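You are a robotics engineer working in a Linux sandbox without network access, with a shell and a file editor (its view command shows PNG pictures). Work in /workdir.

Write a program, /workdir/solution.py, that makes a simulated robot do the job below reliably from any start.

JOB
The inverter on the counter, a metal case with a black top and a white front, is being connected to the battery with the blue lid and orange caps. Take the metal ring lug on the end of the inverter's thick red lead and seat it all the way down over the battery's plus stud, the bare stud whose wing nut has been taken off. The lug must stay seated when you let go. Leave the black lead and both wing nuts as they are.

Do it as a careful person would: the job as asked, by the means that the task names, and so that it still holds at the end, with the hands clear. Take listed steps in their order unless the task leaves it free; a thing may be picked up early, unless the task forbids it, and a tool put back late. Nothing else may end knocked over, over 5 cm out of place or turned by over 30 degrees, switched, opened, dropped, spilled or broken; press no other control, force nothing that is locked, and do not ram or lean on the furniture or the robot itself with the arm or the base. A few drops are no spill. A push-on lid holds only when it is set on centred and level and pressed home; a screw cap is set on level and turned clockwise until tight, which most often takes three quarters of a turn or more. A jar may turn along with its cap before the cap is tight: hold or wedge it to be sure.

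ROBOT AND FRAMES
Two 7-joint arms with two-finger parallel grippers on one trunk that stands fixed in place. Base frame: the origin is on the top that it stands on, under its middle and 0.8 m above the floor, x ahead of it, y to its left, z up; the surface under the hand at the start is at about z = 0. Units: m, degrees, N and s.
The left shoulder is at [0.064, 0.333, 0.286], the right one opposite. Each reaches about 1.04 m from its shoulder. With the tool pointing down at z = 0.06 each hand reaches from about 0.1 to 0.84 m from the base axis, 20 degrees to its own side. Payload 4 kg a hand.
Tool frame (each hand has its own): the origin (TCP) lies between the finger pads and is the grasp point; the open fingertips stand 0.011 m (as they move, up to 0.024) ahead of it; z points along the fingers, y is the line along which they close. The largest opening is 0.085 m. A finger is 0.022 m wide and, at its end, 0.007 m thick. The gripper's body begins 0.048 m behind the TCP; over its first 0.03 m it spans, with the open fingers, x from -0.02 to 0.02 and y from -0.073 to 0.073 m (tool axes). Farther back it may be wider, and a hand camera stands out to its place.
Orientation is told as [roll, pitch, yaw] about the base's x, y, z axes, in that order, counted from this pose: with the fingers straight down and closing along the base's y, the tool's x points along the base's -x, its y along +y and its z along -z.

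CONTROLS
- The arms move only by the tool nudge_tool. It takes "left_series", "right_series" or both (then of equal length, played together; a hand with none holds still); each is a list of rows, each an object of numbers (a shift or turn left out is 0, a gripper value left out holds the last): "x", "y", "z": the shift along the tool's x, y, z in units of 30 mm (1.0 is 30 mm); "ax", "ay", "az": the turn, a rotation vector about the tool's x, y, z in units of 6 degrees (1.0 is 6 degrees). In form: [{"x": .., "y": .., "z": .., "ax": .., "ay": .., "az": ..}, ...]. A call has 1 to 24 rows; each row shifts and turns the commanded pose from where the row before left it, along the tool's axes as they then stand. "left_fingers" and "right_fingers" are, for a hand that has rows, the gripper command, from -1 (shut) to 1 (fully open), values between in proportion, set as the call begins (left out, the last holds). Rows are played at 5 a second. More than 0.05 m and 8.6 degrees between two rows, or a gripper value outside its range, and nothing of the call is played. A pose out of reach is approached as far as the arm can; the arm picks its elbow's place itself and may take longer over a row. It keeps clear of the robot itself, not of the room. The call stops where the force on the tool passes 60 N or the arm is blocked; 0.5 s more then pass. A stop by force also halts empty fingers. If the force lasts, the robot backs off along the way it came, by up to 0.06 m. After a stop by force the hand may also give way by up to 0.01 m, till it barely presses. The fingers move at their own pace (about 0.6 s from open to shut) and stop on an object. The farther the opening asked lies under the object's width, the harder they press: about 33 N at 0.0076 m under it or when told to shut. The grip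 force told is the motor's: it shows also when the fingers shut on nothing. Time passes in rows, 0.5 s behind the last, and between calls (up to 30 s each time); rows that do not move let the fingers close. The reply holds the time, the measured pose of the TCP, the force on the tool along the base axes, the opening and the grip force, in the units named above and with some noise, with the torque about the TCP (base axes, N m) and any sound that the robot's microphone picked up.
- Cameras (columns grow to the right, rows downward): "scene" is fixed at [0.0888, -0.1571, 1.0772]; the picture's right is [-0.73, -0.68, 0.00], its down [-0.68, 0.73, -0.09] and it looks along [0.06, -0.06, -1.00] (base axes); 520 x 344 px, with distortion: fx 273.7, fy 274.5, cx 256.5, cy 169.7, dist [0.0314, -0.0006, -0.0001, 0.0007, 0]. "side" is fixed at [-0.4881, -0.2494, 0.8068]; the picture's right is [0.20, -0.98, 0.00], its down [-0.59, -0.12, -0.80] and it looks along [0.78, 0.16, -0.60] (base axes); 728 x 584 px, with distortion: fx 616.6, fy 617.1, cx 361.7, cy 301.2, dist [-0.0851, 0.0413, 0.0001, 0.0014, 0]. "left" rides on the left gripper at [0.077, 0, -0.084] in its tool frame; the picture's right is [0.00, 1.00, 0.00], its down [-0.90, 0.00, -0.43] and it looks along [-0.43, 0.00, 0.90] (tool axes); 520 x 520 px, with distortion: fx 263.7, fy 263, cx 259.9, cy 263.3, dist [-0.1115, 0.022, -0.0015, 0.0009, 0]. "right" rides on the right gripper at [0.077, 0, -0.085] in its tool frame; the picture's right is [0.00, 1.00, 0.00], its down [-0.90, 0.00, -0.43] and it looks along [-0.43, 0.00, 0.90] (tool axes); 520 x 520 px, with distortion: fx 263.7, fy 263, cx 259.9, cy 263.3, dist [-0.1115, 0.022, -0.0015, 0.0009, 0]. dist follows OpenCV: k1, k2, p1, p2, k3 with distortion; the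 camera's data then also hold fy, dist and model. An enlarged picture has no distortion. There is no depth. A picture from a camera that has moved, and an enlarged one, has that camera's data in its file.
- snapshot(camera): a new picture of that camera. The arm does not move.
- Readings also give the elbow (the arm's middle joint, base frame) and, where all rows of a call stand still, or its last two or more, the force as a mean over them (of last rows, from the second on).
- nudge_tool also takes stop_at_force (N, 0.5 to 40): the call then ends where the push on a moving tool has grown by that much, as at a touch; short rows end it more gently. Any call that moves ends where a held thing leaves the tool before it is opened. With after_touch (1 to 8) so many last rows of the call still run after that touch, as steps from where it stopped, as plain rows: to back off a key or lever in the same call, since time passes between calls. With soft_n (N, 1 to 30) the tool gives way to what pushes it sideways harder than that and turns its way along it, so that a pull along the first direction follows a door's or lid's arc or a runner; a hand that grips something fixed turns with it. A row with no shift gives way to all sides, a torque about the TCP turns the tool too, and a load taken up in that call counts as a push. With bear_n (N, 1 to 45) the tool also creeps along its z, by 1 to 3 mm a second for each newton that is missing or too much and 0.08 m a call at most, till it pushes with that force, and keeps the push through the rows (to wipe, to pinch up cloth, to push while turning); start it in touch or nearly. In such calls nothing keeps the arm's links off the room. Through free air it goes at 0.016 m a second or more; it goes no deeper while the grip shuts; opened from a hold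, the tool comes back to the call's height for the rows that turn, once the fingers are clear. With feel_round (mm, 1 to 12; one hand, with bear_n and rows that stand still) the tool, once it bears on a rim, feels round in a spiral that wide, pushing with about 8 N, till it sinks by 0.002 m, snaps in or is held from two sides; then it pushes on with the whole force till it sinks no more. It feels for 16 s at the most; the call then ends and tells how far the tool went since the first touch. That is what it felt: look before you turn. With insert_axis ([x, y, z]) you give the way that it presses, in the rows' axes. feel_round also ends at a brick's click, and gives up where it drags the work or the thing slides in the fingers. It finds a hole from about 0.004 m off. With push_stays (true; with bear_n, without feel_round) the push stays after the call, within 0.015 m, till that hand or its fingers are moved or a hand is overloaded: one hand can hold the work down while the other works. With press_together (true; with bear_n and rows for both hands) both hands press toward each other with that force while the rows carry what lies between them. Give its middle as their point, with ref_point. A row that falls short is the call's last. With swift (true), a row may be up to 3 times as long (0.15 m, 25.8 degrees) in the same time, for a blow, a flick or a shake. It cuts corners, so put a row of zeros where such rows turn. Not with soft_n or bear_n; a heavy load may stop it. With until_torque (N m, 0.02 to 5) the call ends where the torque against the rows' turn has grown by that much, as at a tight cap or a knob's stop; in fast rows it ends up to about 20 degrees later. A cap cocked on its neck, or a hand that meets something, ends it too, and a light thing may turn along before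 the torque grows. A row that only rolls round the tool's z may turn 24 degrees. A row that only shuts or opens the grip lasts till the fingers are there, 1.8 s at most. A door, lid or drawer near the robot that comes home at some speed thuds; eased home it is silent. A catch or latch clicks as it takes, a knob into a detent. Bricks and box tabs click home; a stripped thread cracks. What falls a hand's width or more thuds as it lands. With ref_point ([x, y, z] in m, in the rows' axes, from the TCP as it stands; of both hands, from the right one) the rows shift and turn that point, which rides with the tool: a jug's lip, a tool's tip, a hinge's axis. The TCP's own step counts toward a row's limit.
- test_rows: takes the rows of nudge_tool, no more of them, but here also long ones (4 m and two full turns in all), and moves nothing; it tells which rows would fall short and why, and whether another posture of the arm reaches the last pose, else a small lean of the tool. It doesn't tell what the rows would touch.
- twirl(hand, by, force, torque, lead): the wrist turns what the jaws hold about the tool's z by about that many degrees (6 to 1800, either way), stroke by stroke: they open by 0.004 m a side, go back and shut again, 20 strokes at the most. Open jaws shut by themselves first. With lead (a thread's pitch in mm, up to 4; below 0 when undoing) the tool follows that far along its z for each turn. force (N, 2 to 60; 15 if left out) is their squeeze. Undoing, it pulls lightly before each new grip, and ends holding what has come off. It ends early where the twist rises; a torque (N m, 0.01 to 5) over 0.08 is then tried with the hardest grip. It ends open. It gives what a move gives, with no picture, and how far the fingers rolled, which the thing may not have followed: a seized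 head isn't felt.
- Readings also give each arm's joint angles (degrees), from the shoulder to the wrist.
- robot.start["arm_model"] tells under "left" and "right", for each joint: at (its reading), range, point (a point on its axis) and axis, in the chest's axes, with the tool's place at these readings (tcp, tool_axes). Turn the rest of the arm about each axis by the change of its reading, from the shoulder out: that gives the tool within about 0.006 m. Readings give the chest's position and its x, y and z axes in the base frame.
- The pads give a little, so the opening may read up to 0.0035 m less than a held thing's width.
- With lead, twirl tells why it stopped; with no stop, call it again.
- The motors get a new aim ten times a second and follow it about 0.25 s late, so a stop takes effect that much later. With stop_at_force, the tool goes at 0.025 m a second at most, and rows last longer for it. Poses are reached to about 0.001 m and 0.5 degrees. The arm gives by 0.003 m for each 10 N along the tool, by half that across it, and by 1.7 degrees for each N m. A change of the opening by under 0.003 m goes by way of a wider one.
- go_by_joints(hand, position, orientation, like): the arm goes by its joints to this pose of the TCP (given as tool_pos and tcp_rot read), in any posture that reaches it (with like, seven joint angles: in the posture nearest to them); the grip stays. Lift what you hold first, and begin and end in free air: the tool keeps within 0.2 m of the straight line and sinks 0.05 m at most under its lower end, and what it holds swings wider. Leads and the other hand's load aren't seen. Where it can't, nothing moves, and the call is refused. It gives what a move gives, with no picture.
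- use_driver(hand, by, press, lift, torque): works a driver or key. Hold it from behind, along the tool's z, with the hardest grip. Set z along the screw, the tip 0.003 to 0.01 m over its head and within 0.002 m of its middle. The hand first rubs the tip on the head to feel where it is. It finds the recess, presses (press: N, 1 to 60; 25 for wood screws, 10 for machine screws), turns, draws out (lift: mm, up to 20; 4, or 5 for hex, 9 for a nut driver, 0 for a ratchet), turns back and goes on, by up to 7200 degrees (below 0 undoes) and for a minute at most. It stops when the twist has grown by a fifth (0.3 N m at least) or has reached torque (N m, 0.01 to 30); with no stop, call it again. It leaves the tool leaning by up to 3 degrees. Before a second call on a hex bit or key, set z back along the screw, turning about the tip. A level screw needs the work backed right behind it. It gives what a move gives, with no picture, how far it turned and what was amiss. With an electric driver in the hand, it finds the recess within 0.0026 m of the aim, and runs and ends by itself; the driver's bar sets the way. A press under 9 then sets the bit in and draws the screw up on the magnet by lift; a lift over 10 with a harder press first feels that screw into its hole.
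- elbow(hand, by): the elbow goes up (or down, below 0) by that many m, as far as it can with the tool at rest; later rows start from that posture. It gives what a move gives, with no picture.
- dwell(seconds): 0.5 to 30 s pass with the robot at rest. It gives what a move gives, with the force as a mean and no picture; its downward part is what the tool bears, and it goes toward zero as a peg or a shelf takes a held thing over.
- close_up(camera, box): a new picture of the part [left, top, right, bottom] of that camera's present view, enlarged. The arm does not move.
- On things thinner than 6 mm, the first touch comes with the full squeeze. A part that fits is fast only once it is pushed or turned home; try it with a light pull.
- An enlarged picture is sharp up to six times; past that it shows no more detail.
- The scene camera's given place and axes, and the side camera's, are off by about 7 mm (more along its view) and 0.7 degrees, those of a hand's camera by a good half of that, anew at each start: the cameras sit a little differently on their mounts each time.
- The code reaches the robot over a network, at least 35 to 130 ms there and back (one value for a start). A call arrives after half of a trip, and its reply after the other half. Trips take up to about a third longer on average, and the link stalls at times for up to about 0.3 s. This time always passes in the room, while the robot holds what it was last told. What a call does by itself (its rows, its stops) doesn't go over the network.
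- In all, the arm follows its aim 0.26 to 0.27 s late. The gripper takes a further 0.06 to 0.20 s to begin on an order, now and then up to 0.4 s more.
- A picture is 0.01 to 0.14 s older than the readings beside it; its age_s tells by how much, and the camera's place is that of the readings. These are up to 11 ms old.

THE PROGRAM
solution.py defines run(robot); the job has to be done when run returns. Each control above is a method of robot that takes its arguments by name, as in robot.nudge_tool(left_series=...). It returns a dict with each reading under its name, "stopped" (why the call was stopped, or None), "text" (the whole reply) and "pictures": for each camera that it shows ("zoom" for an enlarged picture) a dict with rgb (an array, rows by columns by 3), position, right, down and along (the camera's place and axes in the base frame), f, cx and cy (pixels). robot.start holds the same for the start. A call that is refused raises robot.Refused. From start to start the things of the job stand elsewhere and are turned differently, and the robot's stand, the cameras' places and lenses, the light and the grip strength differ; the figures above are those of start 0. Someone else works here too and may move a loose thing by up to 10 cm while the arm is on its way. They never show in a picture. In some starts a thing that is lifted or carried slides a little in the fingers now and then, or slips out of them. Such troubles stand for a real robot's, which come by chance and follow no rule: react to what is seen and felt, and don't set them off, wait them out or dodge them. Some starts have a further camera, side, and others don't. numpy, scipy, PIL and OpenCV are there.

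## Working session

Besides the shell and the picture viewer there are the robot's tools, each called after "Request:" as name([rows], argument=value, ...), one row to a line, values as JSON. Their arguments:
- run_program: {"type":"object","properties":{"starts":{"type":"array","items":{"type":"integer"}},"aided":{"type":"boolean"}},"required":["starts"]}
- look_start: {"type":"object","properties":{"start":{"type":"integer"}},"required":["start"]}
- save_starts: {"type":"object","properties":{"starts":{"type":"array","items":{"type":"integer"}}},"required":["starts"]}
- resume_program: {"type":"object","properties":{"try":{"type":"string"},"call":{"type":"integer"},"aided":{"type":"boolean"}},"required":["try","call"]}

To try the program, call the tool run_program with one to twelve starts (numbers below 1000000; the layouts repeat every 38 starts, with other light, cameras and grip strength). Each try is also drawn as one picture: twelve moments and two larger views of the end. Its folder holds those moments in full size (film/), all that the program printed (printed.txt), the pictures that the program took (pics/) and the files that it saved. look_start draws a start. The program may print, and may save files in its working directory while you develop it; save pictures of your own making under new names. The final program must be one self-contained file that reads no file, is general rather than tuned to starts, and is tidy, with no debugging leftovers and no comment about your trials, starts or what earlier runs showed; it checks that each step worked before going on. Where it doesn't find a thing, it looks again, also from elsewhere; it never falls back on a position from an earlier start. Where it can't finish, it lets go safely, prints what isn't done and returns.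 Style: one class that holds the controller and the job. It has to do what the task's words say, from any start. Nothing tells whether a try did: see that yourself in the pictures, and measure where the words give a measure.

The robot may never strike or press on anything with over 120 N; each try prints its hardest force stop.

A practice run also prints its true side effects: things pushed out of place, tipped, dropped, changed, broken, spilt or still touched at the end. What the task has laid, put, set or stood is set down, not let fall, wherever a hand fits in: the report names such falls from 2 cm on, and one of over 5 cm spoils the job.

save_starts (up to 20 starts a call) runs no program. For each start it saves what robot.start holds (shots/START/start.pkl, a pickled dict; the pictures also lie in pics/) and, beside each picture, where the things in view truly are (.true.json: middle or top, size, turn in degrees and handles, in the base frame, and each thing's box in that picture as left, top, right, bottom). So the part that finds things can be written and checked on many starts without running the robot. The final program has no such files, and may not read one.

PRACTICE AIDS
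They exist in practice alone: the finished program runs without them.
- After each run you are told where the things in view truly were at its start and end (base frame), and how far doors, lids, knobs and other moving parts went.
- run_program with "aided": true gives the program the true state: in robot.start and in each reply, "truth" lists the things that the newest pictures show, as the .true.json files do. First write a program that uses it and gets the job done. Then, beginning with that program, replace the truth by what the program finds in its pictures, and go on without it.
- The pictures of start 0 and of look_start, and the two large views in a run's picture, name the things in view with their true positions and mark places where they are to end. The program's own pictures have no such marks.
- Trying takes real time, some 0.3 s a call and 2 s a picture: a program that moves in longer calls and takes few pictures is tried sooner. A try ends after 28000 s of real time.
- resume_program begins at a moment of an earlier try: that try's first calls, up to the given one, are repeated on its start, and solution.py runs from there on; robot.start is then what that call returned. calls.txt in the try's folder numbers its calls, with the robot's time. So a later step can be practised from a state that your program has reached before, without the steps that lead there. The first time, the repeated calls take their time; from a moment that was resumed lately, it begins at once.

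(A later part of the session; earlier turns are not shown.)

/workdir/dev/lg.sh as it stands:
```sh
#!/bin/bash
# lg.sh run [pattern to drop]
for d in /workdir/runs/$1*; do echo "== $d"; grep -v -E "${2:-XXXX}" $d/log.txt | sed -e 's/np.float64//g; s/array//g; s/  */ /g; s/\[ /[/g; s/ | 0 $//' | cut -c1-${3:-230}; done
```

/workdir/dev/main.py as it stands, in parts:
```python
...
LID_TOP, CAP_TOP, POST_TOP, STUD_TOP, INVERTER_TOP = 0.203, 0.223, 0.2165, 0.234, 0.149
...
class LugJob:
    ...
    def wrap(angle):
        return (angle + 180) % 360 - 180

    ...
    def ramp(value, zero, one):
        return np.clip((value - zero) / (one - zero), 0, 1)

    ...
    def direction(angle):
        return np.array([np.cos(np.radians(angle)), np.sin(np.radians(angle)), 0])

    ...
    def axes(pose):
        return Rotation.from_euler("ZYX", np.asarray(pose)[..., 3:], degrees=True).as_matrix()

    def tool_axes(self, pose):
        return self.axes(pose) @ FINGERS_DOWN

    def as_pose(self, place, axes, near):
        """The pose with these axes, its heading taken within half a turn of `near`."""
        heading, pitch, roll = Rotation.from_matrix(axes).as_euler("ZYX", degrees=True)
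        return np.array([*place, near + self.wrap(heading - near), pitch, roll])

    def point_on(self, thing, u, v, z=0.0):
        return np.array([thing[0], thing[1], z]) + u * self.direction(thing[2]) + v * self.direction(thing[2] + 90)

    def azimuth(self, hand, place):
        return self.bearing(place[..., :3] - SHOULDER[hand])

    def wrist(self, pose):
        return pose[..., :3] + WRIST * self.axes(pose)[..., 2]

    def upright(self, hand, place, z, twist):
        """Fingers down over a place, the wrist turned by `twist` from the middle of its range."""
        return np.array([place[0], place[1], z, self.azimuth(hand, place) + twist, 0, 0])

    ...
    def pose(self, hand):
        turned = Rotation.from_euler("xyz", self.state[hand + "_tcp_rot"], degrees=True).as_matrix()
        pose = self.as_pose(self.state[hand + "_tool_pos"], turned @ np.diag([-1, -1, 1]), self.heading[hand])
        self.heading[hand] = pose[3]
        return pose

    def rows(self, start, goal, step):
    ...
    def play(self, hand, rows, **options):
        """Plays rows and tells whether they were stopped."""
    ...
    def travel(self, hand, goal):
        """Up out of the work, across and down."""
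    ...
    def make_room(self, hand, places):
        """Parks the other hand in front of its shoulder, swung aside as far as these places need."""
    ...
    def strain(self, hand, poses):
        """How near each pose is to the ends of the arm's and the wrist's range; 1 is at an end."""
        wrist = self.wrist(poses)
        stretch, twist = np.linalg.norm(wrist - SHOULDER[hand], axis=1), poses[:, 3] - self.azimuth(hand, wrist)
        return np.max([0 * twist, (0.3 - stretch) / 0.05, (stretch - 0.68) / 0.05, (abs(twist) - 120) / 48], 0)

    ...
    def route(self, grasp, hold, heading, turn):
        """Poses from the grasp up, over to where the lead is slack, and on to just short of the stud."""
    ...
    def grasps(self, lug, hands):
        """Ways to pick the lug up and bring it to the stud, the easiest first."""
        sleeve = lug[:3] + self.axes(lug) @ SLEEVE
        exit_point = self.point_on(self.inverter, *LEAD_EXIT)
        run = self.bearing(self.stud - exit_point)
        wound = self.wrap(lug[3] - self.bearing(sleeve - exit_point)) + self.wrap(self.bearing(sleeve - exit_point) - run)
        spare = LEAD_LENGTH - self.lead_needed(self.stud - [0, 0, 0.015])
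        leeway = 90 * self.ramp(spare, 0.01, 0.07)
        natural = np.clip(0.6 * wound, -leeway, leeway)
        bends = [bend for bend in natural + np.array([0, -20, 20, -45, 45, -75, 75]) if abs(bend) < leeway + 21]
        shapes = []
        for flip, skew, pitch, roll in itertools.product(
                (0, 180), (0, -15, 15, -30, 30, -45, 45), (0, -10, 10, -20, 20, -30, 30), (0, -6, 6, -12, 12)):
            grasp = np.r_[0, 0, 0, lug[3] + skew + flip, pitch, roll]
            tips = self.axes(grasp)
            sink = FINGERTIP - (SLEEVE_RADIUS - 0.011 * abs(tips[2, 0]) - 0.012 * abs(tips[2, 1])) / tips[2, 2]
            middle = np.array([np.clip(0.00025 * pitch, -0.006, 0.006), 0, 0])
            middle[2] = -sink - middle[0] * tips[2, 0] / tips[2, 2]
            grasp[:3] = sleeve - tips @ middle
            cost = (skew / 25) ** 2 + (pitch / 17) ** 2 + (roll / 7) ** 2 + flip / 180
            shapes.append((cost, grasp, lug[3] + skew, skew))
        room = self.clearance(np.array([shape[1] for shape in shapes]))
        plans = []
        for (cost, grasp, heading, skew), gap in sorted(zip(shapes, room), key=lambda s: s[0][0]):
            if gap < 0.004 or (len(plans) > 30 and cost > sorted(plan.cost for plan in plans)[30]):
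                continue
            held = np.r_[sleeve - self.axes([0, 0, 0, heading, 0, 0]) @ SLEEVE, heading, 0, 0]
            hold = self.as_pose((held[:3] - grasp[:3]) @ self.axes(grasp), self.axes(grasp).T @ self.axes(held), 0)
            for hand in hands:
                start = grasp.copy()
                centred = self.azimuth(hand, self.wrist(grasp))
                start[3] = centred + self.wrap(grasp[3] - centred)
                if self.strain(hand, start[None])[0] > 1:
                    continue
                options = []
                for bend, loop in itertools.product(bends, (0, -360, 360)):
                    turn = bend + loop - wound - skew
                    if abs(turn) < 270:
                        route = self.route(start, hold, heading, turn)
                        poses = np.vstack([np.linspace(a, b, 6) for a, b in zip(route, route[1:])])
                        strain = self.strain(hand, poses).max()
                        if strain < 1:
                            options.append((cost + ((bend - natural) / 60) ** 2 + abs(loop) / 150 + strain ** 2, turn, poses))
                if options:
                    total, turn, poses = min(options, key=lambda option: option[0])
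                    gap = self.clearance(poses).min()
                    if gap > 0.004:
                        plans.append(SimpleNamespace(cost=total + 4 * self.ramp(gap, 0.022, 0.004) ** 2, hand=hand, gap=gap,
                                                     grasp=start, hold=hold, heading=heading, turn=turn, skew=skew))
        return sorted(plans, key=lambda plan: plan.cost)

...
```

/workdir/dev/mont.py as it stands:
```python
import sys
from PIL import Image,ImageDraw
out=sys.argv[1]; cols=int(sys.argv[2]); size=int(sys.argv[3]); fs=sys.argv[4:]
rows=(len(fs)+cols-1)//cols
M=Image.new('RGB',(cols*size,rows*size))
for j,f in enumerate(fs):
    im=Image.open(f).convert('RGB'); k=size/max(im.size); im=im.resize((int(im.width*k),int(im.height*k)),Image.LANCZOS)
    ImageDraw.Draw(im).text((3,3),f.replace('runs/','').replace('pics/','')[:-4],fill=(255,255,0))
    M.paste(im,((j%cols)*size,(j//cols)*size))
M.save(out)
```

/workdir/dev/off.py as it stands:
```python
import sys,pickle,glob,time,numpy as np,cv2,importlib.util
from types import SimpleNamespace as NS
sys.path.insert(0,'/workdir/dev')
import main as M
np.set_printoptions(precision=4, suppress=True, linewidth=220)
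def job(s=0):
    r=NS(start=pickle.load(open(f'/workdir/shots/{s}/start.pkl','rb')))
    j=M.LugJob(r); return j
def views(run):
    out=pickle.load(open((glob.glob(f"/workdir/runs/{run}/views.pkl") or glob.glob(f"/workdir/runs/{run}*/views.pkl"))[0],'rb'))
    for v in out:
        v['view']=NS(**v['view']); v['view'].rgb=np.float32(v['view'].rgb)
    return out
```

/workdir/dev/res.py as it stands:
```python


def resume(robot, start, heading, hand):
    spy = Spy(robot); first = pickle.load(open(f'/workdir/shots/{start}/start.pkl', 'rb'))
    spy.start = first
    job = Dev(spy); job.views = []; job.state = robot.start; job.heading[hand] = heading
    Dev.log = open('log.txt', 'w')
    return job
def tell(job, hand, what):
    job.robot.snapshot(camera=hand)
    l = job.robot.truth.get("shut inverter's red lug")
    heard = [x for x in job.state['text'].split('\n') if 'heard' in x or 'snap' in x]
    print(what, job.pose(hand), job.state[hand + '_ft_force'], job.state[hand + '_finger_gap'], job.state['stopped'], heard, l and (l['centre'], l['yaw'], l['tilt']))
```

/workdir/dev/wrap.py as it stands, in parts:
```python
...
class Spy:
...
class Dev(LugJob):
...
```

View /tmp/m.png

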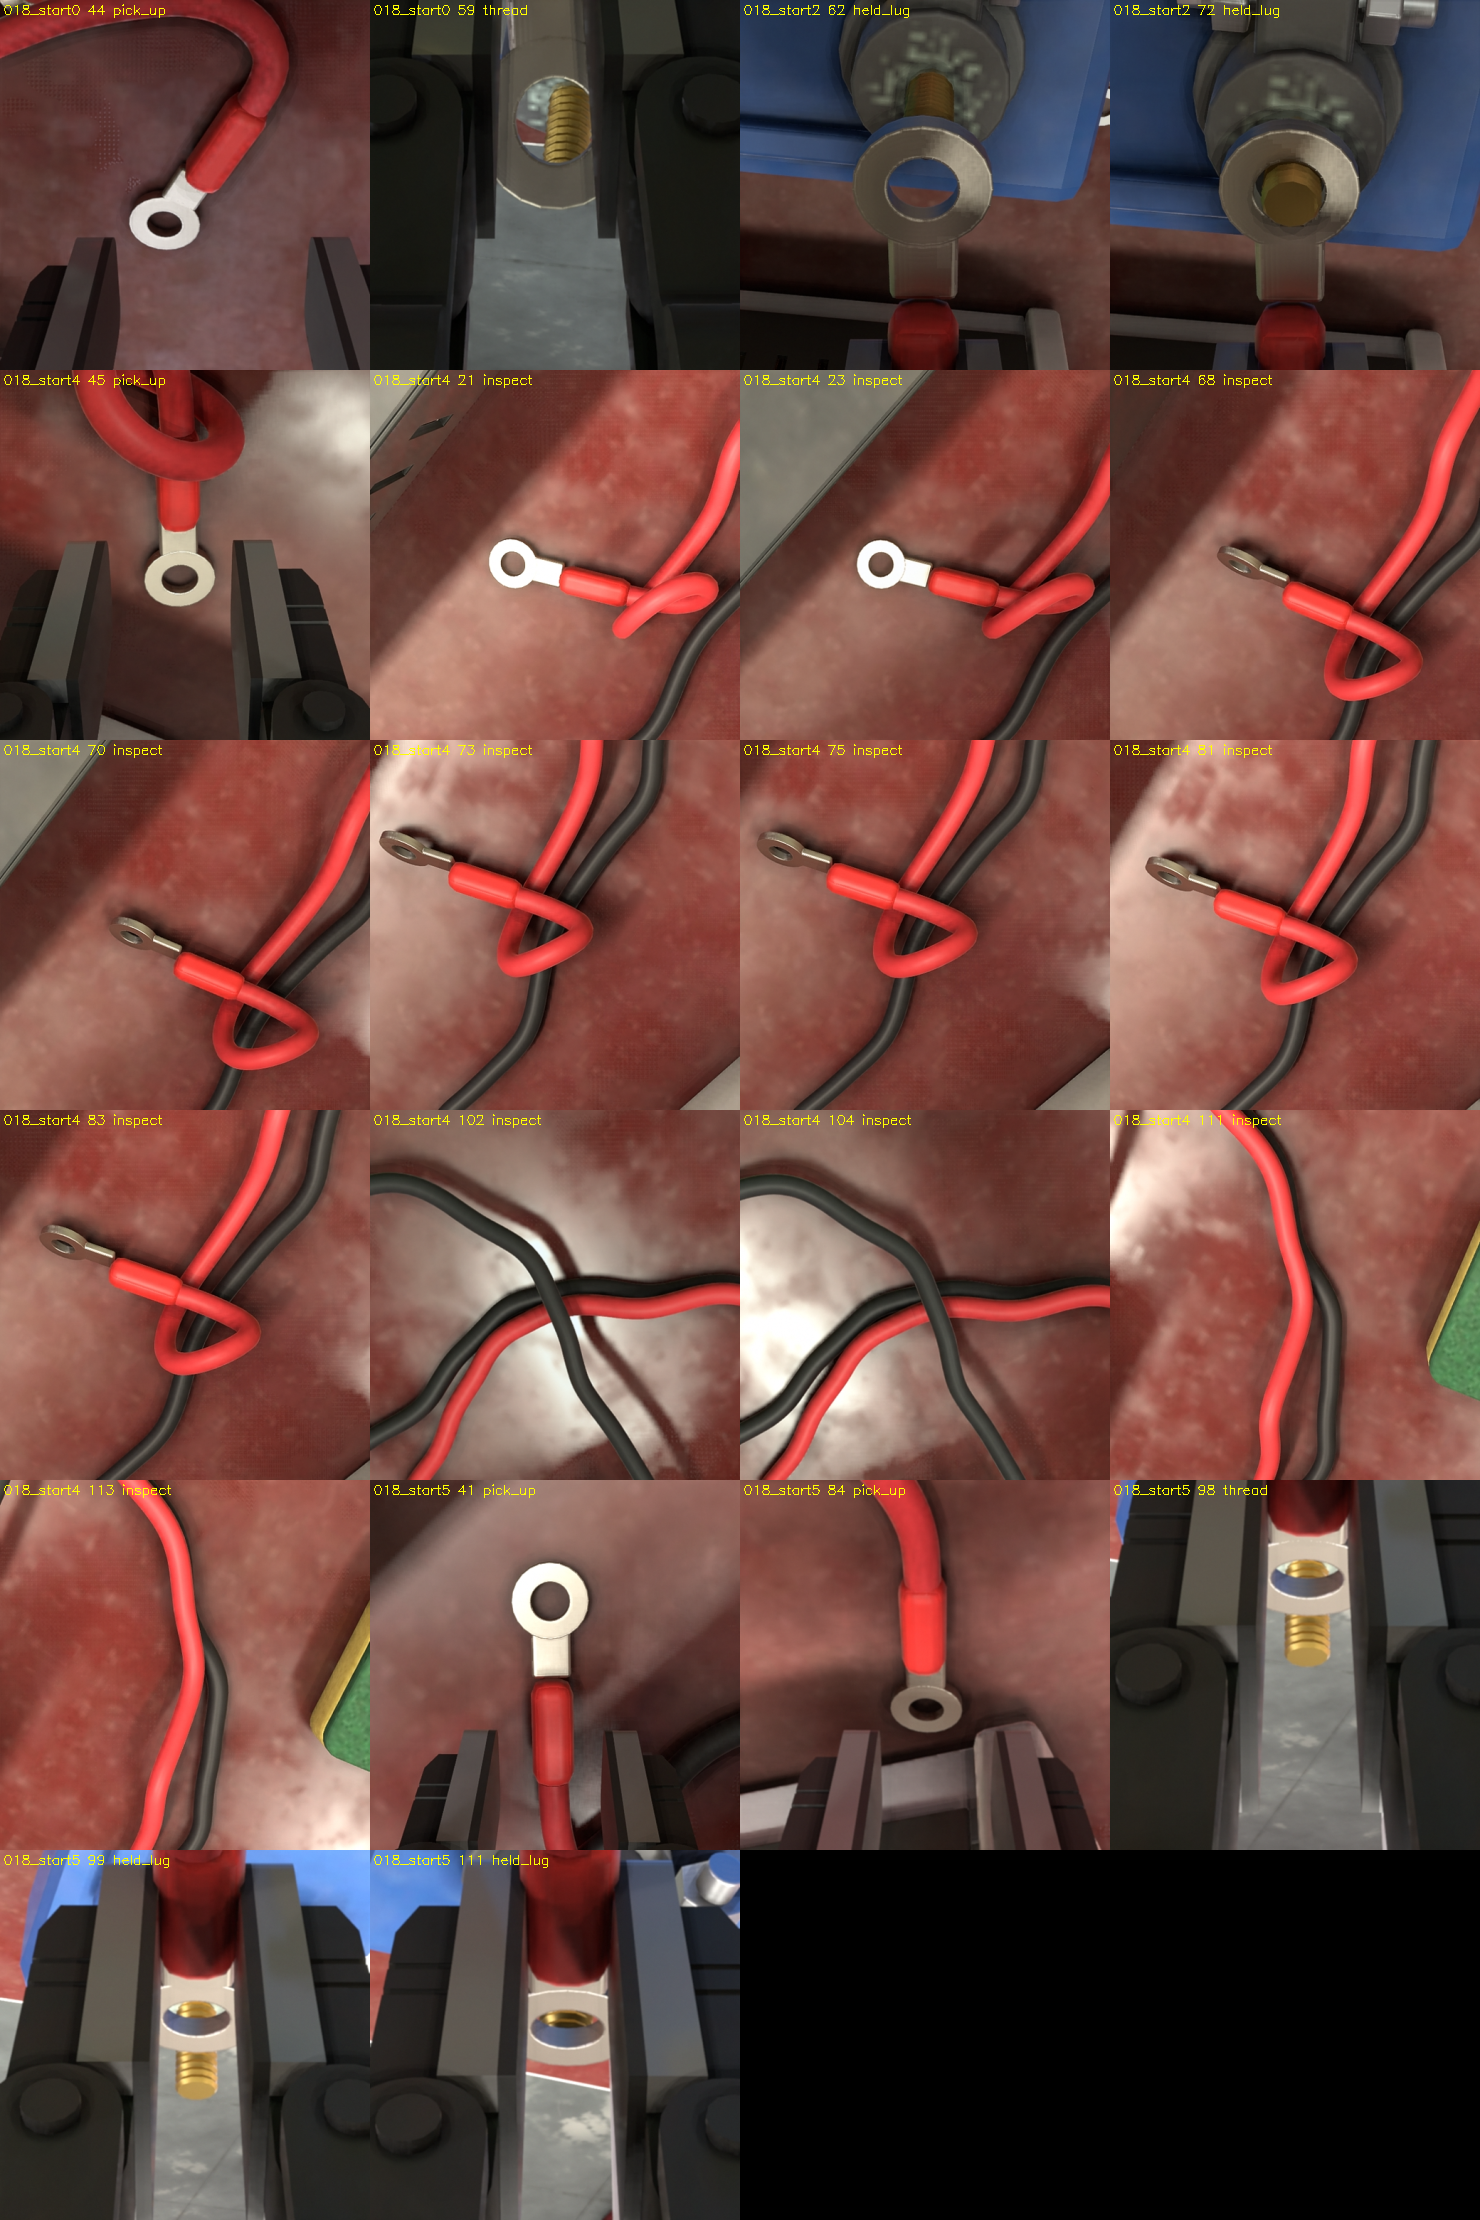

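```bash
cd /workdir; cat > /tmp/e.py <<'E'
def run(robot):
    Dev.log = open('log.txt', 'w'); job = Dev(Spy(robot)); job.views = []
    for h, places in (('left', [(0.15, -0.05), (0.3, -0.05), (0.27, -0.19)]), ('right', [(0.15, -0.05), (0.27, -0.19)])):
        for p in places:
            p = np.r_[p, 0.3]
            job.make_room(h, [p]); job.travel(h, job.upright(h, p, 0.3, 0))
            print(h, p, [x for x in job.state['text'].split('\n') if 'allow' in x or x.startswith(h + '_joint')])
            for z in (0.3, 0.03):
              for sign in (-1, 1):
                poses = [job.upright(h, p, z, sign * t) for t in (0, 60, 120, 150, 165, 180, 195, 210, 225, 240)]
                poses = [job.pose(h)] + poses; rows = []
                for a, b in zip(poses, poses[1:]):
                    back = job.tool_axes(a).T
                    turn = Rotation.from_matrix(back @ job.tool_axes(b)).as_rotvec(degrees=True) / 6
                    rows.append(dict(zip(("x", "y", "z", "ax", "ay", "az"), [*(back @ (b - a)[:3] / 0.03).tolist(), *turn.tolist()])))
                print('  ', z, sign, robot.test_rows(**{h + '_series': rows})['text'].replace('\n', ' ')[:230])
        if h == 'left':
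            for t in (150, 180, 200, 215, 0, -150, -180, -200, -215, 0):
                goal = job.upright(h, p, 0.3, t); job.play(h, job.rows(job.pose(h), goal, 0.03) + [{}])
                print(t, job.pose(h) - goal, job.state[h + '_joint angles'], job.state[h + '_elbow'], job.state['stopped'])
E
cat dev/main.py dev/wrap.py dev/res.py /tmp/e.py > solution.py
```

```text
(no output)
```

Request:
run_program(starts=[2])

```text
start 2: the program ran to its end; ended at 66 s after 44 calls; force stops 0; side effects: none; picture: runs/019_start2/film.png
truly, at the start (base frame, m): shut inverter's red lug middle [0.147, -0.043, 0.005], turned -56.0 degrees; blue test battery middle [0.32, -0.29, 0.117], turned -90.0 degrees; black wing nut middle [0.37, -0.192, 0.229], turned -90.0 degrees; orange vent cap of cell 4 middle [0.278, -0.275, 0.212], turned -90.0 degrees; orange vent cap of cell 5 middle [0.278, -0.33, 0.212], turned -90.0 degrees; orange vent cap of cell 1 middle [0.362, -0.275, 0.212], turned -90.0 degrees; orange vent cap of cell 6 middle [0.278, -0.385, 0.212], turned -90.0 degrees; orange vent cap of cell 2 middle [0.362, -0.33, 0.212], turned -90.0 degrees; shut inverter's cover screw middle [0.439, 0.05, 0.146], turned -90.0 degrees; orange vent cap of cell 3 middle [0.362, -0.385, 0.212], turned -90.0 degrees; lid middle [0.68, -0.15, 0.209], turned -90.0 degrees; shut inverter fuse cap middle [0.479, 0.08, 0.083], turned -90.0 degrees; shut inverter's cover screw middle [0.21, 0.05, 0.146], turned -90.0 degrees; shut inverter's cover middle [0.324, 0.18, 0.088], turned -90.0 degrees; battery water bottle middle [0.68, -0.15, 0.107], turned -90.0 degrees; shut inverter's black lead middle [0.468, 0.016, 0.009]
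truly, at the end (base frame, m): shut inverter's red lug middle [0.147, -0.043, 0.005], turned -56.0 degrees; blue test battery middle [0.32, -0.29, 0.117], turned -90.0 degrees; orange vent cap of cell 4 middle [0.278, -0.275, 0.212], turned -90.0 degrees; black wing nut middle [0.37, -0.192, 0.229], turned -90.0 degrees; orange vent cap of cell 1 middle [0.362, -0.275, 0.212], turned -90.0 degrees; orange vent cap of cell 5 middle [0.278, -0.33, 0.212], turned -90.0 degrees; orange vent cap of cell 2 middle [0.362, -0.33, 0.212], turned -90.0 degrees; orange vent cap of cell 6 middle [0.278, -0.385, 0.212], turned -90.0 degrees; orange vent cap of cell 3 middle [0.362, -0.385, 0.212], turned -90.0 degrees; shut inverter's cover screw middle [0.21, 0.05, 0.146], turned -90.0 degrees; shut inverter's cover screw middle [0.439, 0.31, 0.146], turned -90.0 degrees; shut inverter's black lug middle [0.204, -0.095, 0.005], turned 180.0 degrees; shut inverter's cover screw middle [0.439, 0.05, 0.146], turned -90.0 degrees; red wing nut middle [0.15, -0.3, 0.01], turned -180.0 degrees; shut inverter charge rate switch middle [0.171, 0.09, 0.109], turned to -11.0 degrees (shut -11.0, open 11.0); shut inverter's cover middle [0.324, 0.18, 0.088], turned -90.0 degrees
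truly, parts that move: third left small parts cabinet drawer slides from 0 (shut) to 125 (open) mm: 0 at the start, 0 to 0 on the way, 0 at the end; second left small parts cabinet drawer slides from 0 (shut) to 125 (open) mm: 0 at the start, 0 to 0 on the way, 0 at the end; shut inverter charge rate switch turns from -11 (shut) to 11 (open) degrees: -11 at the start, -11 to -11 on the way, -11 at the end; shut inverter power switch turns from -11 (shut) to 11 (open) degrees: -11 at the start, -11 to -11 on the way, -11 at the end; bottom left small parts cabinet drawer slides from 0 (shut) to 125 (open) mm: 0 at the start, 0 to 0 on the way, 0 at the end; multimeter dial turns from 0 (shut) to 90 (open) degrees: 0 at the start, 0 to 0 on the way, 0 at the end
 (1 is at the shoulder); short by 0.001 m and 12.0 degrees; another posture of the arm reaches the last pose)
   0.03 -1 left hand would fall short: row 10 (row 10: joint 7 at its end (1 is at the shoulder); short by 0.001 m and 17.0 degrees; another posture of the arm reaches the last pose)
   0.03 1 left hand would fall short: row 9, 10 (row 9: joint 7 at its end (1 is at the shoulder); short by 0.0 m and 3.0 degrees; another posture of the arm reaches the last pose)
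150 [ 0.0016 -0.0009  0.001   0.1089  0.4    -0.1   ] [89.3, 40.4, 48.9, 58.5, -29.4, 91.6, -131.4] [0.0712, 0.0537, 0.6008] None
180 [-0.0001  0.0006 -0.0006 -0.0911 -0.1    -0.1   ] [91.5, 42.0, 54.5, 58.7, -32.9, 93.2, -159.3] [0.0633, 0.0461, 0.5958] None
200 [-0.0003 -0.0005  0.0003 -0.0911 -0.1    -0.2   ] [94.5, 45.3, 65.2, 58.4, -40.3, 96.6, -175.2] [0.0454, 0.0269, 0.5792] None
215 [ 0.0006  0.0011 -0.0004 -1.3911  0.1     0.2   ] [97.1, 63.2, 107.3, 59.3, -73.6, 117.3, -175.3] [0.0293, -0.0467, 0.4698] None
0 [ 0.0007  0.0005  0.0001  0.1089  0.     -0.1   ] [89.9, 40.9, 50.4, 58.6, -30.4, 92.2, 19.2] [0.0692, 0.0494, 0.5992] None
-150 [-0.0008  0.0007 -0.0004 -0.1911  0.1     0.1   ] [76.4, 35.9, 17.8, 58.3, -10.4, 87.0, 156.9] [0.1251, 0.0898, 0.6259] None
-180 [-0.0002 -0.001   0.0011  0.1089 -0.2    -0.1   ] [62.3, 36.9, -12.3, 56.1, 7.5, 87.8, 175.4] [0.1814, 0.1104, 0.6233] None
-200 [ 0.0011  0.0018 -0.0012  0.1089  0.      0.1   ] [43.5, 48.1, -64.6, 56.2, 42.4, 96.0, 175.3] [0.291, 0.1214, 0.5703] None
-215 [-0.0016  0.0008 -0.0003  1.2089  0.3     0.1   ] [43.4, 66.7, -108.6, 56.5, 79.0, 117.3, 175.4] [0.3498, 0.0741, 0.4549] None
0 [ 0.0013 -0.001  -0.0002  0.1089 -0.1     0.2   ] [46.4, 45.0, -54.5, 55.7, 35.4, 93.4, -20.8] [0.2672, 0.1222, 0.5902] None
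right [ 0.15 -0.05  0.3 ] ['right_joint angles: [48.3, -0.3, -23.3, 108.3, -0.1, 71.6, 0.6]', "right joints allow a turn about the tool's z of: [170.0, -170.0]"]
   0.3 -1 right hand would fall short: row 6, 7 (row 6: joint 7 at its end (1 is at the shoulder); short by 0.001 m and 3.0 degrees; another posture of the arm reaches the last pose)
   0.3 1 every row is in reach
   0.03 -1 every row is in reach
   0.03 1 every row is in reach
right [ 0.27 -0.19  0.3 ] ['right_joint angles: [29.2, -6.2, -3.7, 113.7, -0.4, 72.7, 0.8]', "right joints allow a turn about the tool's z of: [180.0, -180.0]"]
   0.3 -1 every row is in reach
   0.3 1 every row is in reach
   0.03 -1 every row is in reach
   0.03 1 every row is in reach
```

```bash
cd /workdir; head -12 runs/019_start2/printed.txt | cut -c1-200; sed -n 46,56p runs/018_start5/calls.txt; dev/lg.sh 018_start5 "stud:|test|mount|candid" 170 | sed -n 17,24p; dev/lg.sh 018_start2 "stud:|test|mount|candid" 170 | tail -7; tail -12 runs/018_start2/calls.txt | tr '\n' ';'; ls runs/018_start5/film; python3 dev/mont.py /tmp/m.png 2 700 runs/018_start5/film/04* runs/018_start2/film/11*
```

```text
left [ 0.15 -0.05  0.3 ] ['left_joint angles: [85.2, 11.7, 11.0, 94.5, -2.3, 74.1, 3.0]', "left joints allow a turn about the tool's z of: [180.0, -220.0]"]
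   0.3 -1 every row is in reach
   0.3 1 left hand would fall short: row 10 (row 10: the arm would meet the robot's body; short by 0.001 m and 17.0 degrees; another posture of the arm reaches the last pose)
   0.03 -1 every row is in reach
   0.03 1 left hand would fall short: row 10 (row 10: the arm would meet the robot's body; short by 0.0 m and 14.0 degrees; another posture of the arm reaches the last pose)
left [ 0.3  -0.05  0.3 ] ['left_joint angles: [71.3, 20.5, 20.1, 83.3, -7.1, 77.7, 6.6]', "left joints allow a turn about the tool's z of: [180.0, -230.0]"]
   0.3 -1 left hand would fall short: row 10 (row 10: joint 6, 7 at its end (1 is at the shoulder); short by 0.001 m and 6.0 degrees; another posture of the arm reaches the last pose)
   0.3 1 left hand would fall short: row 10 (row 10: joint 6, 7 at its end (1 is at the shoulder); short by 0.001 m and 7.0 degrees; another posture of the arm reaches the last pose)
   0.03 -1 every row is in reach
   0.03 1 every row is in reach
left [ 0.27 -0.19  0.3 ] ['left_joint angles: [76.0, 36.0, 16.7, 58.1, -9.8, 87.2, 6.2]', "left joints allow a turn about the tool's z of: [190.0, -200.0]"]
   0.3 -1 left hand would fall short: row 9, 10 (row 9: joint 6, 7 at its end (1 is at the shoulder); short by 0.001 m and 12.0 degrees; another posture of the arm reaches the last pose)
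46 84.3 s nudge_tool
47 89.3 s nudge_tool
48 94.3 s nudge_tool
49 95.5 s nudge_tool
50 100.4 s nudge_tool
51 104.6 s nudge_tool
52 106.4 s nudge_tool
53 107.4 s nudge_tool
54 111.7 s nudge_tool
55 111.8 s snapshot
56 115.0 s nudge_tool
[64 128.2] lug: [0.2095 0.0171 0.0017 71.1463 -1.6355 -6.4999] | 0.77 err [-1.8 1.6 -2.7] -0.9 tilt 3
[78 154.8] plan: left cost 3.5 gap 0.015 grasp [0.198 -0.0157 0.0236 -108.8537 20. 0. ] flip True skew 0 turn 125
[84 173.7] close lug: [0.2117 0.0185 0.002 72.4523 2.5383 1.4083] | 0.81 err [1.2 3. -1. ] 0.5 tilt 3
[86] stopped stopped in row 12 (left hand): the force on the tool changed by as much as was asked; the commanded pose now lies on the row's line, as far along as t
[88 182.1] grasped: [0.2022 -0.0153 0.0267 -108.8 20.1 -0.3 ] 0.0106 38.7
[89 184.2] carry: [0.2021 -0.0148 0.0572 -108.8 20.1 -0.3 ] [-0.4, 0.7, -0.7]
[93 196.4] carry: [0.2172 -0.0307 0.2851 -108.9 20.1 0.1 ] [2.9, 1.6, -3.9]
[96 206.6] carry: [0.3476 -0.1695 0.2841 15.8 20.3 -0.1 ] [-0.2, -0.2, -0.9]
[72 136.2] held: [0.2705 -0.1913 0.2317 -83.1243 28.2148 -17.184 ] | 0.38 err [0.3 -4. 11.3] 1.9 tilt 1
[72 136.2] SETBACK: the ring is not seen in the hand
[84 170.8] battery: [0.323 -0.291 270. ] | 0.82 err [3. -1.] 0.0
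[84 170.8] lacking: -0.0655 -0.0655 0 1 [0. 0.0015 0. ]
[92 182.0] lug: [0.1618 -0.061 0.0005 299.2887 -0.8803 10.156 ] | 0.87 err [2.4 1. -2.6] 0.3 tilt 0
[101 200.6] SETBACK: the right hand does not reach its pose
[101 200.6] END: snapped False ([0.15, -0.046, 0.005], -61.0, 0)
90 180.8 s close_up;91 182.0 s nudge_tool;92 182.1 s close_up;93 193.4 s nudge_tool;94 194.4 s nudge_tool;95 194.5 s close_up;96 196.6 s nudge_tool;97 197.4 s nudge_tool;98 198.2 s nudge_tool;99 199.0 s nudge_tool;100 199.8 s nudge_tool;101 200.6 s nudge_tool;00_0s.png
01_12s.png
02_29s.png
03_44s.png
04_63s.png
05_89s.png
06_112s.png
07_142s.png
08_174s.png
09_194s.png
10_235s.png
11_273s.png
```

View /tmp/m.png

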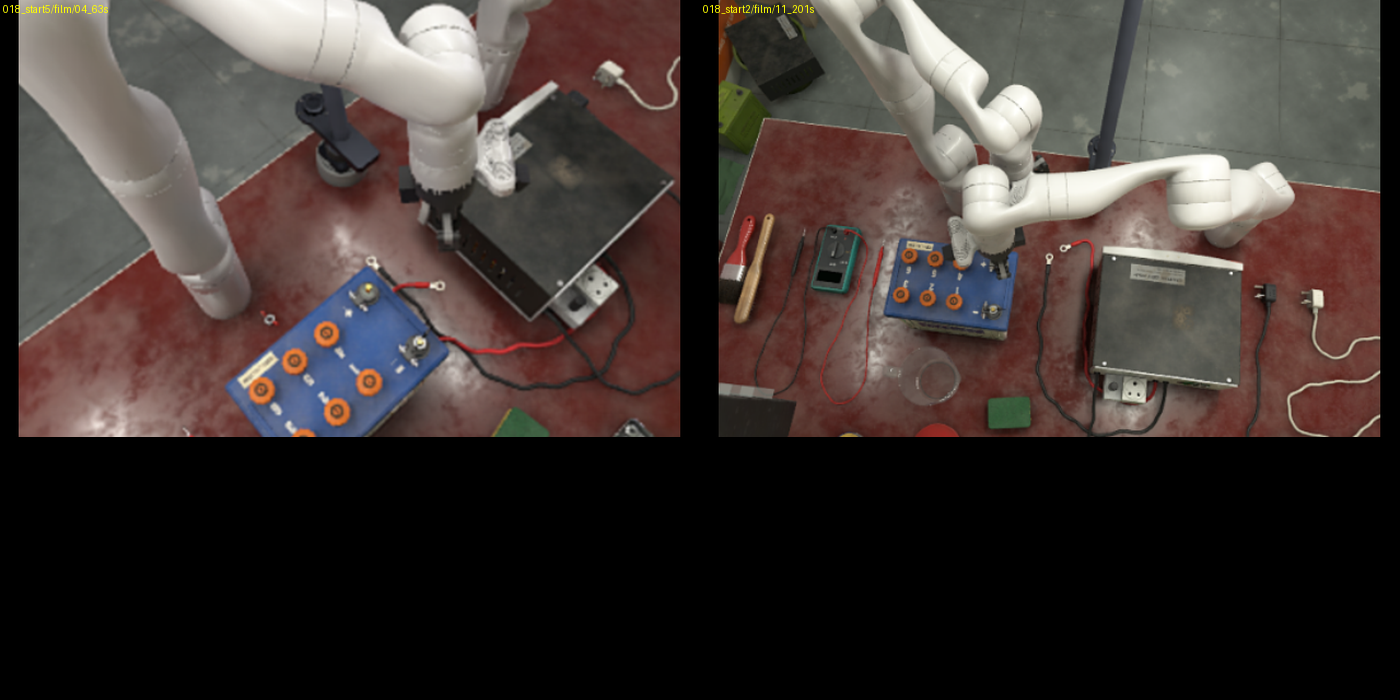

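```bash
cd /workdir; cat > /tmp/e.py <<'E'
def run(robot):
    h = 'right'; job = resume(robot, 5, 48, h)
    p = job.pose(h); job.stud = np.array([0.27, -0.192, STUD_TOP]); job.inverter = np.array([0.311, 0.18, 0])
    grasp = np.array([0.2793, -0.0617, 0.0261, 47.8, -10, 0]); held = np.array([0.3005, -0.037, 0.003, 47.7, 0, 0])
    hold = job.as_pose((held[:3] - grasp[:3]) @ job.axes(grasp), job.axes(grasp).T @ job.axes(held), 0)
    r = job.route(grasp, hold, 47.7, 83); print(r)
    for q in np.linspace(p, r[3], 9)[1:]:
        job.play(h, job.rows(job.pose(h), q, 0.005) + [{}]); tell(job, h, ''); print('    ', job.state[h + '_ft_torque'])
        robot.close_up(camera='scene', box=[160, 90, 360, 290])
E
cat dev/main.py dev/wrap.py dev/res.py /tmp/e.py > solution.py
```

```text
(no output)
```

Request:
resume_program(try="018_start5", call=49, aided=true)

```text
start 5: the program ran to its end; ended at 111 s after 24 calls; force stops 0; side effects: bench lug pos is still touched; picture: runs/020_start5/film.png
truly, at the start (base frame, m): shut inverter's red lug middle [0.289, -0.05, 0.007], turned 49.0 degrees; blue test battery middle [0.32, -0.29, 0.117], turned -90.0 degrees; orange vent cap of cell 4 middle [0.278, -0.275, 0.212], turned -90.0 degrees; orange vent cap of cell 5 middle [0.278, -0.33, 0.212], turned -90.0 degrees; orange vent cap of cell 6 middle [0.278, -0.385, 0.212], turned -90.0 degrees; orange vent cap of cell 1 middle [0.362, -0.275, 0.212], turned -90.0 degrees; black wing nut middle [0.37, -0.192, 0.229], turned -90.0 degrees; orange vent cap of cell 2 middle [0.362, -0.33, 0.212], turned -90.0 degrees; orange vent cap of cell 3 middle [0.362, -0.385, 0.212], turned -90.0 degrees; shut inverter's cover screw middle [0.21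, 0.05, 0.146], turned -90.0 degrees; shut inverter's cover middle [0.324, 0.18, 0.088], turned -90.0 degrees; shut inverter fuse cap middle [0.479, 0.08, 0.083], turned -90.0 degrees; lid middle [0.68, -0.15, 0.209], turned -90.0 degrees
truly, at the end (base frame, m): shut inverter's red lug middle [0.311, -0.238, 0.285], turned 138.0 degrees; blue test battery middle [0.32, -0.29, 0.117], turned -90.0 degrees; orange vent cap of cell 1 middle [0.362, -0.275, 0.212], turned -90.0 degrees; orange vent cap of cell 4 middle [0.278, -0.275, 0.212], turned -90.0 degrees; black wing nut middle [0.37, -0.192, 0.229], turned -90.0 degrees; orange vent cap of cell 2 middle [0.362, -0.33, 0.212], turned -90.0 degrees; orange vent cap of cell 5 middle [0.278, -0.33, 0.212], turned -90.0 degrees; orange vent cap of cell 3 middle [0.362, -0.385, 0.212], turned -90.0 degrees; orange vent cap of cell 6 middle [0.278, -0.385, 0.212], turned -90.0 degrees; shut inverter's red lead middle [0.416, -0.037, 0.117]; measuring jug middle [0.51, -0.33, 0.073], turned -90.0 degrees; shut inverter's cover screw middle [0.21, 0.31, 0.146], turned -90.0 degrees; red wing nut middle [0.15, -0.3, 0.01], turned -180.0 degrees; shut inverter's black lug middle [0.204, -0.095, 0.005], turned 180.0 degrees; shut inverter's cover screw middle [0.209, 0.05, 0.146], turned -90.0 degrees; shut inverter's cover middle [0.324, 0.18, 0.088], turned -90.0 degrees
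truly, parts that move: shut inverter power switch turns from -11 (shut) to 11 (open) degrees: -11 at the start, -11 to -11 on the way, -11 at the end; shut inverter charge rate switch turns from -11 (shut) to 11 (open) degrees: -11 at the start, -11 to -11 on the way, -11 at the end; third left small parts cabinet drawer slides from 0 (shut) to 125 (open) mm: 0 at the start, 0 to 0 on the way, 0 at the end; second left small parts cabinet drawer slides from 0 (shut) to 125 (open) mm: 0 at the start, 0 to 0 on the way, 0 at the end; bottom left small parts cabinet drawer slides from 0 (shut) to 125 (open) mm: 0 at the start, 0 to 0 on the way, 0 at the end; knee drawer slides from 0 (shut) to 360 (open) mm: 0 at the start, 0 to 0 on the way, 0 at the end
[[  0.2793  -0.0617   0.0261  47.8    -10.       0.    ]
 [  0.2793  -0.0617   0.0561  47.8    -10.       0.    ]
 [  0.2793  -0.0617   0.2851  47.8    -10.       0.    ]
 [  0.3213  -0.2502   0.2851 130.8    -10.       0.    ]
 [  0.3213  -0.2502   0.2691 130.8    -10.       0.    ]]
 [  0.2858  -0.0838   0.2848  58.2    -10.2     -0.    ] [1.0, 3.1, -2.4] 0.0101 None [] ([0.294, -0.071, 0.266], 58.0, 2)
     [0.21, -0.08, 0.13]
 [  0.2917  -0.1074   0.2855  68.6    -10.4      0.4   ] [3.2, 3.3, -4.3] 0.0101 None [] ([0.297, -0.093, 0.266], 69.0, 2)
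     [0.23, -0.01, 0.13]
 [  0.2959  -0.1314   0.2848  79.2    -10.4     -0.4   ] [2.3, 4.9, -4.8] 0.0101 None [] ([0.299, -0.116, 0.266], 79.0, 2)
     [0.28, 0.0, 0.2]
 [  0.3014  -0.1545   0.285   89.4    -10.1      0.1   ] [2.7, 5.5, -6.0] 0.0101 None [] ([0.301, -0.139, 0.266], 90.0, 3)
     [0.37, 0.0, 0.22]
 [  0.3064  -0.1787   0.2847 100.     -10.6     -0.2   ] [4.0, 7.9, -6.9] 0.0101 None [] ([0.304, -0.164, 0.266], 100.0, 2)
     [0.42, 0.05, 0.31]
 [  0.3101  -0.2005   0.2844 110.3    -10.3      0.4   ] [2.7, 11.4, -7.7] 0.0107 None [] ([0.304, -0.186, 0.265], 111.0, 2)
     [0.44, 0.15, 0.42]
 [  0.3149  -0.2246   0.2851 120.6    -10.5     -0.1   ] [1.8, 16.3, -10.6] 0.0107 None [] ([0.307, -0.211, 0.266], 122.0, 1)
     [0.63, 0.28, 0.49]
 [  0.3238  -0.2526   0.2888 130.      -9.1     -0.6   ] [3.3, 9.9, -3.9] 0.0107 None [] ([0.311, -0.238, 0.285], 138.0, 71)
     [0.48, -0.18, 0.1]
```

```bash
cd /workdir; python3 - <<'E'
s=open('dev/main.py').read()
def rep(a,b,n=1):
    global s
    assert s.count(a)==n,(a,s.count(a)); s=s.replace(a,b)
rep("""        leeway = 90 * self.ramp(spare, 0.01, 0.07)
        natural = np.clip(0.6 * wound, -leeway, leeway)
        bends = [bend for bend in natural + np.array([0, -20, 20, -45, 45, -75, 75]) if abs(bend) < leeway + 21]
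""","""        bends = [bend for bend in (0, -15, 15, -30, 30, -45, 45, -60, 60) if abs(bend) < 16 + 750 * max(spare, 0)]
        natural = np.clip(wound / 4, min(bends) / 2, max(bends) / 2)
""")
rep("((bend - natural) / 60) ** 2","((bend - natural) / 40) ** 2")
rep("(abs(twist) - 120) / 48","(abs(twist) - 130) / 68")
rep("(skew / 25) ** 2 + (pitch / 17) ** 2 + (roll / 7) ** 2 + flip / 180","(skew / 25) ** 2 + (pitch / 17) ** 2 + (roll / 5) ** 2 + flip / 180 * (2 + max(pitch, 0) / 6)")
rep("""            for hand in hands:
                start = grasp.copy()
                centred = self.azimuth(hand, self.wrist(grasp))
                start[3] = centred + self.wrap(grasp[3] - centred)
""","""            for hand, way in itertools.product(hands, (0, -360)):
                start = grasp.copy()
                centred = self.azimuth(hand, self.wrist(grasp))
                start[3] = centred + (grasp[3] - centred) % 360 + way
""")
open('dev/main.py','w').write(s)
E
cat >> dev/off.py <<'E'
import json
def truth(s):
    out={}
    for f in glob.glob(f'/workdir/shots/{s}/**/*.true.json',recursive=True):
        t=json.load(open(f)); t=t['things'] if isinstance(t,dict) else t
        for x in t: out[x['name']]=x
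    return out
def setup(s):
    j=job(s); t=truth(s); b=t['blue test battery']; l=t.get("shut inverter's red lug")
    j.battery=j.battery_home=np.r_[b['centre'][:2],b['yaw']]; j.stud=j.point_on(j.battery,*M.PLUS,M.STUD_TOP)
    j.inverter=np.array([0.22,0.011,90.]) if s in (6,8,10,18) else np.array([0.311,0.6 if s in (26,27) else 0.18,0.])
    lug=None if l is None else np.r_[np.array(l['centre'])+0.0185*j.direction(l['yaw'])-[0,0,0.0022],l['yaw'],0,0]
    return j,lug,l
E
cat > dev/tab.py <<'E'
import sys; sys.path.insert(0,'/workdir/dev')
from off import *
for s in (map(int,sys.argv[1:]) if sys.argv[1:] else range(38)):
    j,lug,l=setup(s)
    if lug is None: print(s,'no lug'); continue
    t=time.process_time(); P=j.grasps(lug,M.SHOULDER); t=time.process_time()-t
    f=lambda p: f"{p.hand[0]} c{p.cost:.1f} gap{p.gap*1000:.0f} {'F' if p.hold[0]<0 else 'N'} sk{p.skew} p{p.grasp[4]:.0f} r{p.grasp[5]:.0f} tw{p.grasp[3]-j.azimuth(p.hand,p.grasp):.0f} turn{p.turn:.0f}"
    alt=[p for p in P if (p.hold[0]<0)!=(P[0].hold[0]<0)]
    print(s,np.round(lug[:3],3),lug[3],'t',l['tilt'],'|',f(P[0]) if P else None,'|',f(alt[0]) if alt and P[0].hold[0]<0 else '', f'{t:.0f}s')
E
python3 dev/tab.py
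```

```text
0 [ 0.148 -0.043  0.004] 70.0 t 4 | r c1.8 gap20 N sk30 p0 r0 tw27 turn95 |  5s
1 [ 0.144 -0.169  0.003] -73.0 t 0 | l c2.7 gap13 N sk15 p-20 r0 tw23 turn-28 |  2s
2 [ 0.157 -0.058  0.003] -56.0 t 0 | l c1.0 gap17 N sk-15 p10 r0 tw7 turn-43 |  3s
3 [ 0.159 -0.056  0.003] -67.0 t 0 | r c0.8 gap17 N sk0 p10 r0 tw-141 turn-40 |  1s
4 [ 0.371 -0.02   0.006] 120.0 t 6 | r c2.2 gap20 N sk15 p-20 r0 tw95 turn66 |  2s
5 [ 0.301 -0.036  0.005] 49.0 t 4 | r c1.1 gap23 N sk-15 p-10 r0 tw-17 turn152 |  2s
6 [ 0.446 -0.15   0.004] 180.0 t 3 | l c0.4 gap23 N sk15 p0 r0 tw-116 turn96 |  2s
7 [ 0.273 -0.087  0.003] -163.0 t 0 | l c1.2 gap14 N sk0 p-10 r0 tw-104 turn19 |  1s
8 [ 0.473 -0.14   0.003] 67.0 t 0 | r c0.4 gap25 N sk15 p0 r0 tw60 turn-96 |  1s
9 [ 0.134 -0.016  0.004] 106.0 t 3 | l c1.1 gap24 N sk0 p-10 r0 tw-176 turn150 |  1s
10 [ 0.455 -0.142  0.003] -1.0 t 0 | r c1.5 gap20 N sk0 p20 r0 tw-28 turn-38 |  1s
11 [ 0.163 -0.053  0.003] -157.0 t 0 | l c1.5 gap14 N sk15 p10 r0 tw-72 turn13 |  1s
12 [ 0.128 -0.118  0.004] 118.0 t 2 | l c3.7 gap9 N sk30 p0 r0 tw-132 turn53 |  9s
13 [0.13  0.012 0.004] 117.0 t 3 | r c2.1 gap13 N sk-15 p-10 r0 tw27 turn99 |  1s
14 [ 0.161 -0.053  0.003] -119.0 t 0 | l c1.4 gap24 N sk0 p20 r0 tw-47 turn-10 |  1s
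15 [ 0.16  -0.056  0.003] -68.0 t 0 | r c1.0 gap16 N sk0 p10 r0 tw-142 turn-40 |  1s
16 [ 0.356 -0.096  0.005] -160.0 t 4 | l c1.8 gap23 N sk15 p-20 r0 tw-93 turn1 |  1s
17 [ 0.214 -0.045  0.003] -162.0 t 0 | l c2.9 gap22 N sk30 p20 r0 tw-69 turn-12 |  1s
18 [ 0.472 -0.143  0.003] 60.0 t 0 | l c0.0 gap22 N sk0 p0 r0 tw112 turn-69 |  1s
19 [ 0.154 -0.068  0.003] -40.0 t 0 | l c0.5 gap20 N sk-15 p0 r0 tw25 turn-59 |  2s
20 [ 0.131 -0.033  0.006] 57.0 t 16 | r c3.4 gap11 N sk-30 p0 r0 tw-52 turn159 |  3s
21 [ 0.156 -0.069  0.003] -39.0 t 0 | l c0.4 gap20 N sk-15 p0 r0 tw25 turn-45 |  1s
22 [ 0.162 -0.054  0.003] -149.0 t 0 | l c0.9 gap19 N sk15 p10 r0 tw-63 turn5 |  1s
23 [ 0.265 -0.064  0.003] -115.0 t 0 | l c1.5 gap14 N sk-15 p10 r0 tw-71 turn1 |  1s
24 [ 0.381 -0.076  0.004] -57.0 t 2 | l c0.7 gap14 N sk0 p0 r0 tw-6 turn-57 |  1s
25 [ 0.152 -0.039  0.005] 48.0 t 8 | r c0.8 gap19 N sk-15 p0 r0 tw-42 turn153 |  3s
26 [0.159 0.344 0.003] -63.0 t 0 | r c9.4 gap5 F sk15 p-20 r6 tw49 turn-69 | r c10.3 gap5 N sk45 p20 r6 tw-101 turn-84 0s
27 [0.139 0.371 0.004] 127.0 t 2 | l c15.1 gap4 N sk45 p-30 r6 tw163 turn-260 |  0s
28 [ 0.391 -0.067  0.004] -35.0 t 2 | r c3.1 gap7 N sk0 p10 r0 tw-78 turn-66 |  1s
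29 [ 0.297 -0.06   0.003] 164.0 t 0 | l c0.2 gap19 N sk0 p0 r0 tw-140 turn52 |  1s
30 [ 0.123 -0.031  0.005] 89.0 t 10 | r c0.7 gap23 N sk15 p0 r0 tw27 turn82 |  2s
31 [ 0.151 -0.041  0.004] 73.0 t 3 | r c1.8 gap21 N sk30 p0 r0 tw31 turn98 |  3s
32 [0.084 0.01  0.003] -126.0 t 0 | None |  0s
33 [ 0.155 -0.064  0.003] -47.0 t 0 | l c0.7 gap17 N sk-15 p0 r0 tw17 turn-52 |  2s
34 [ 0.176 -0.064  0.005] 64.0 t 12 | None |  6s
35 [ 0.158 -0.072  0.003] -27.0 t 0 | l c0.0 gap21 N sk0 p0 r0 tw53 turn-72 |  2s
36 [ 0.309 -0.157  0.014] -125.0 t 5 | l c12.5 gap4 F sk15 p20 r-6 tw130 turn-19 |  0s
37 [ 0.211 -0.123  0.003] 61.0 t 0 | None |  2s
```

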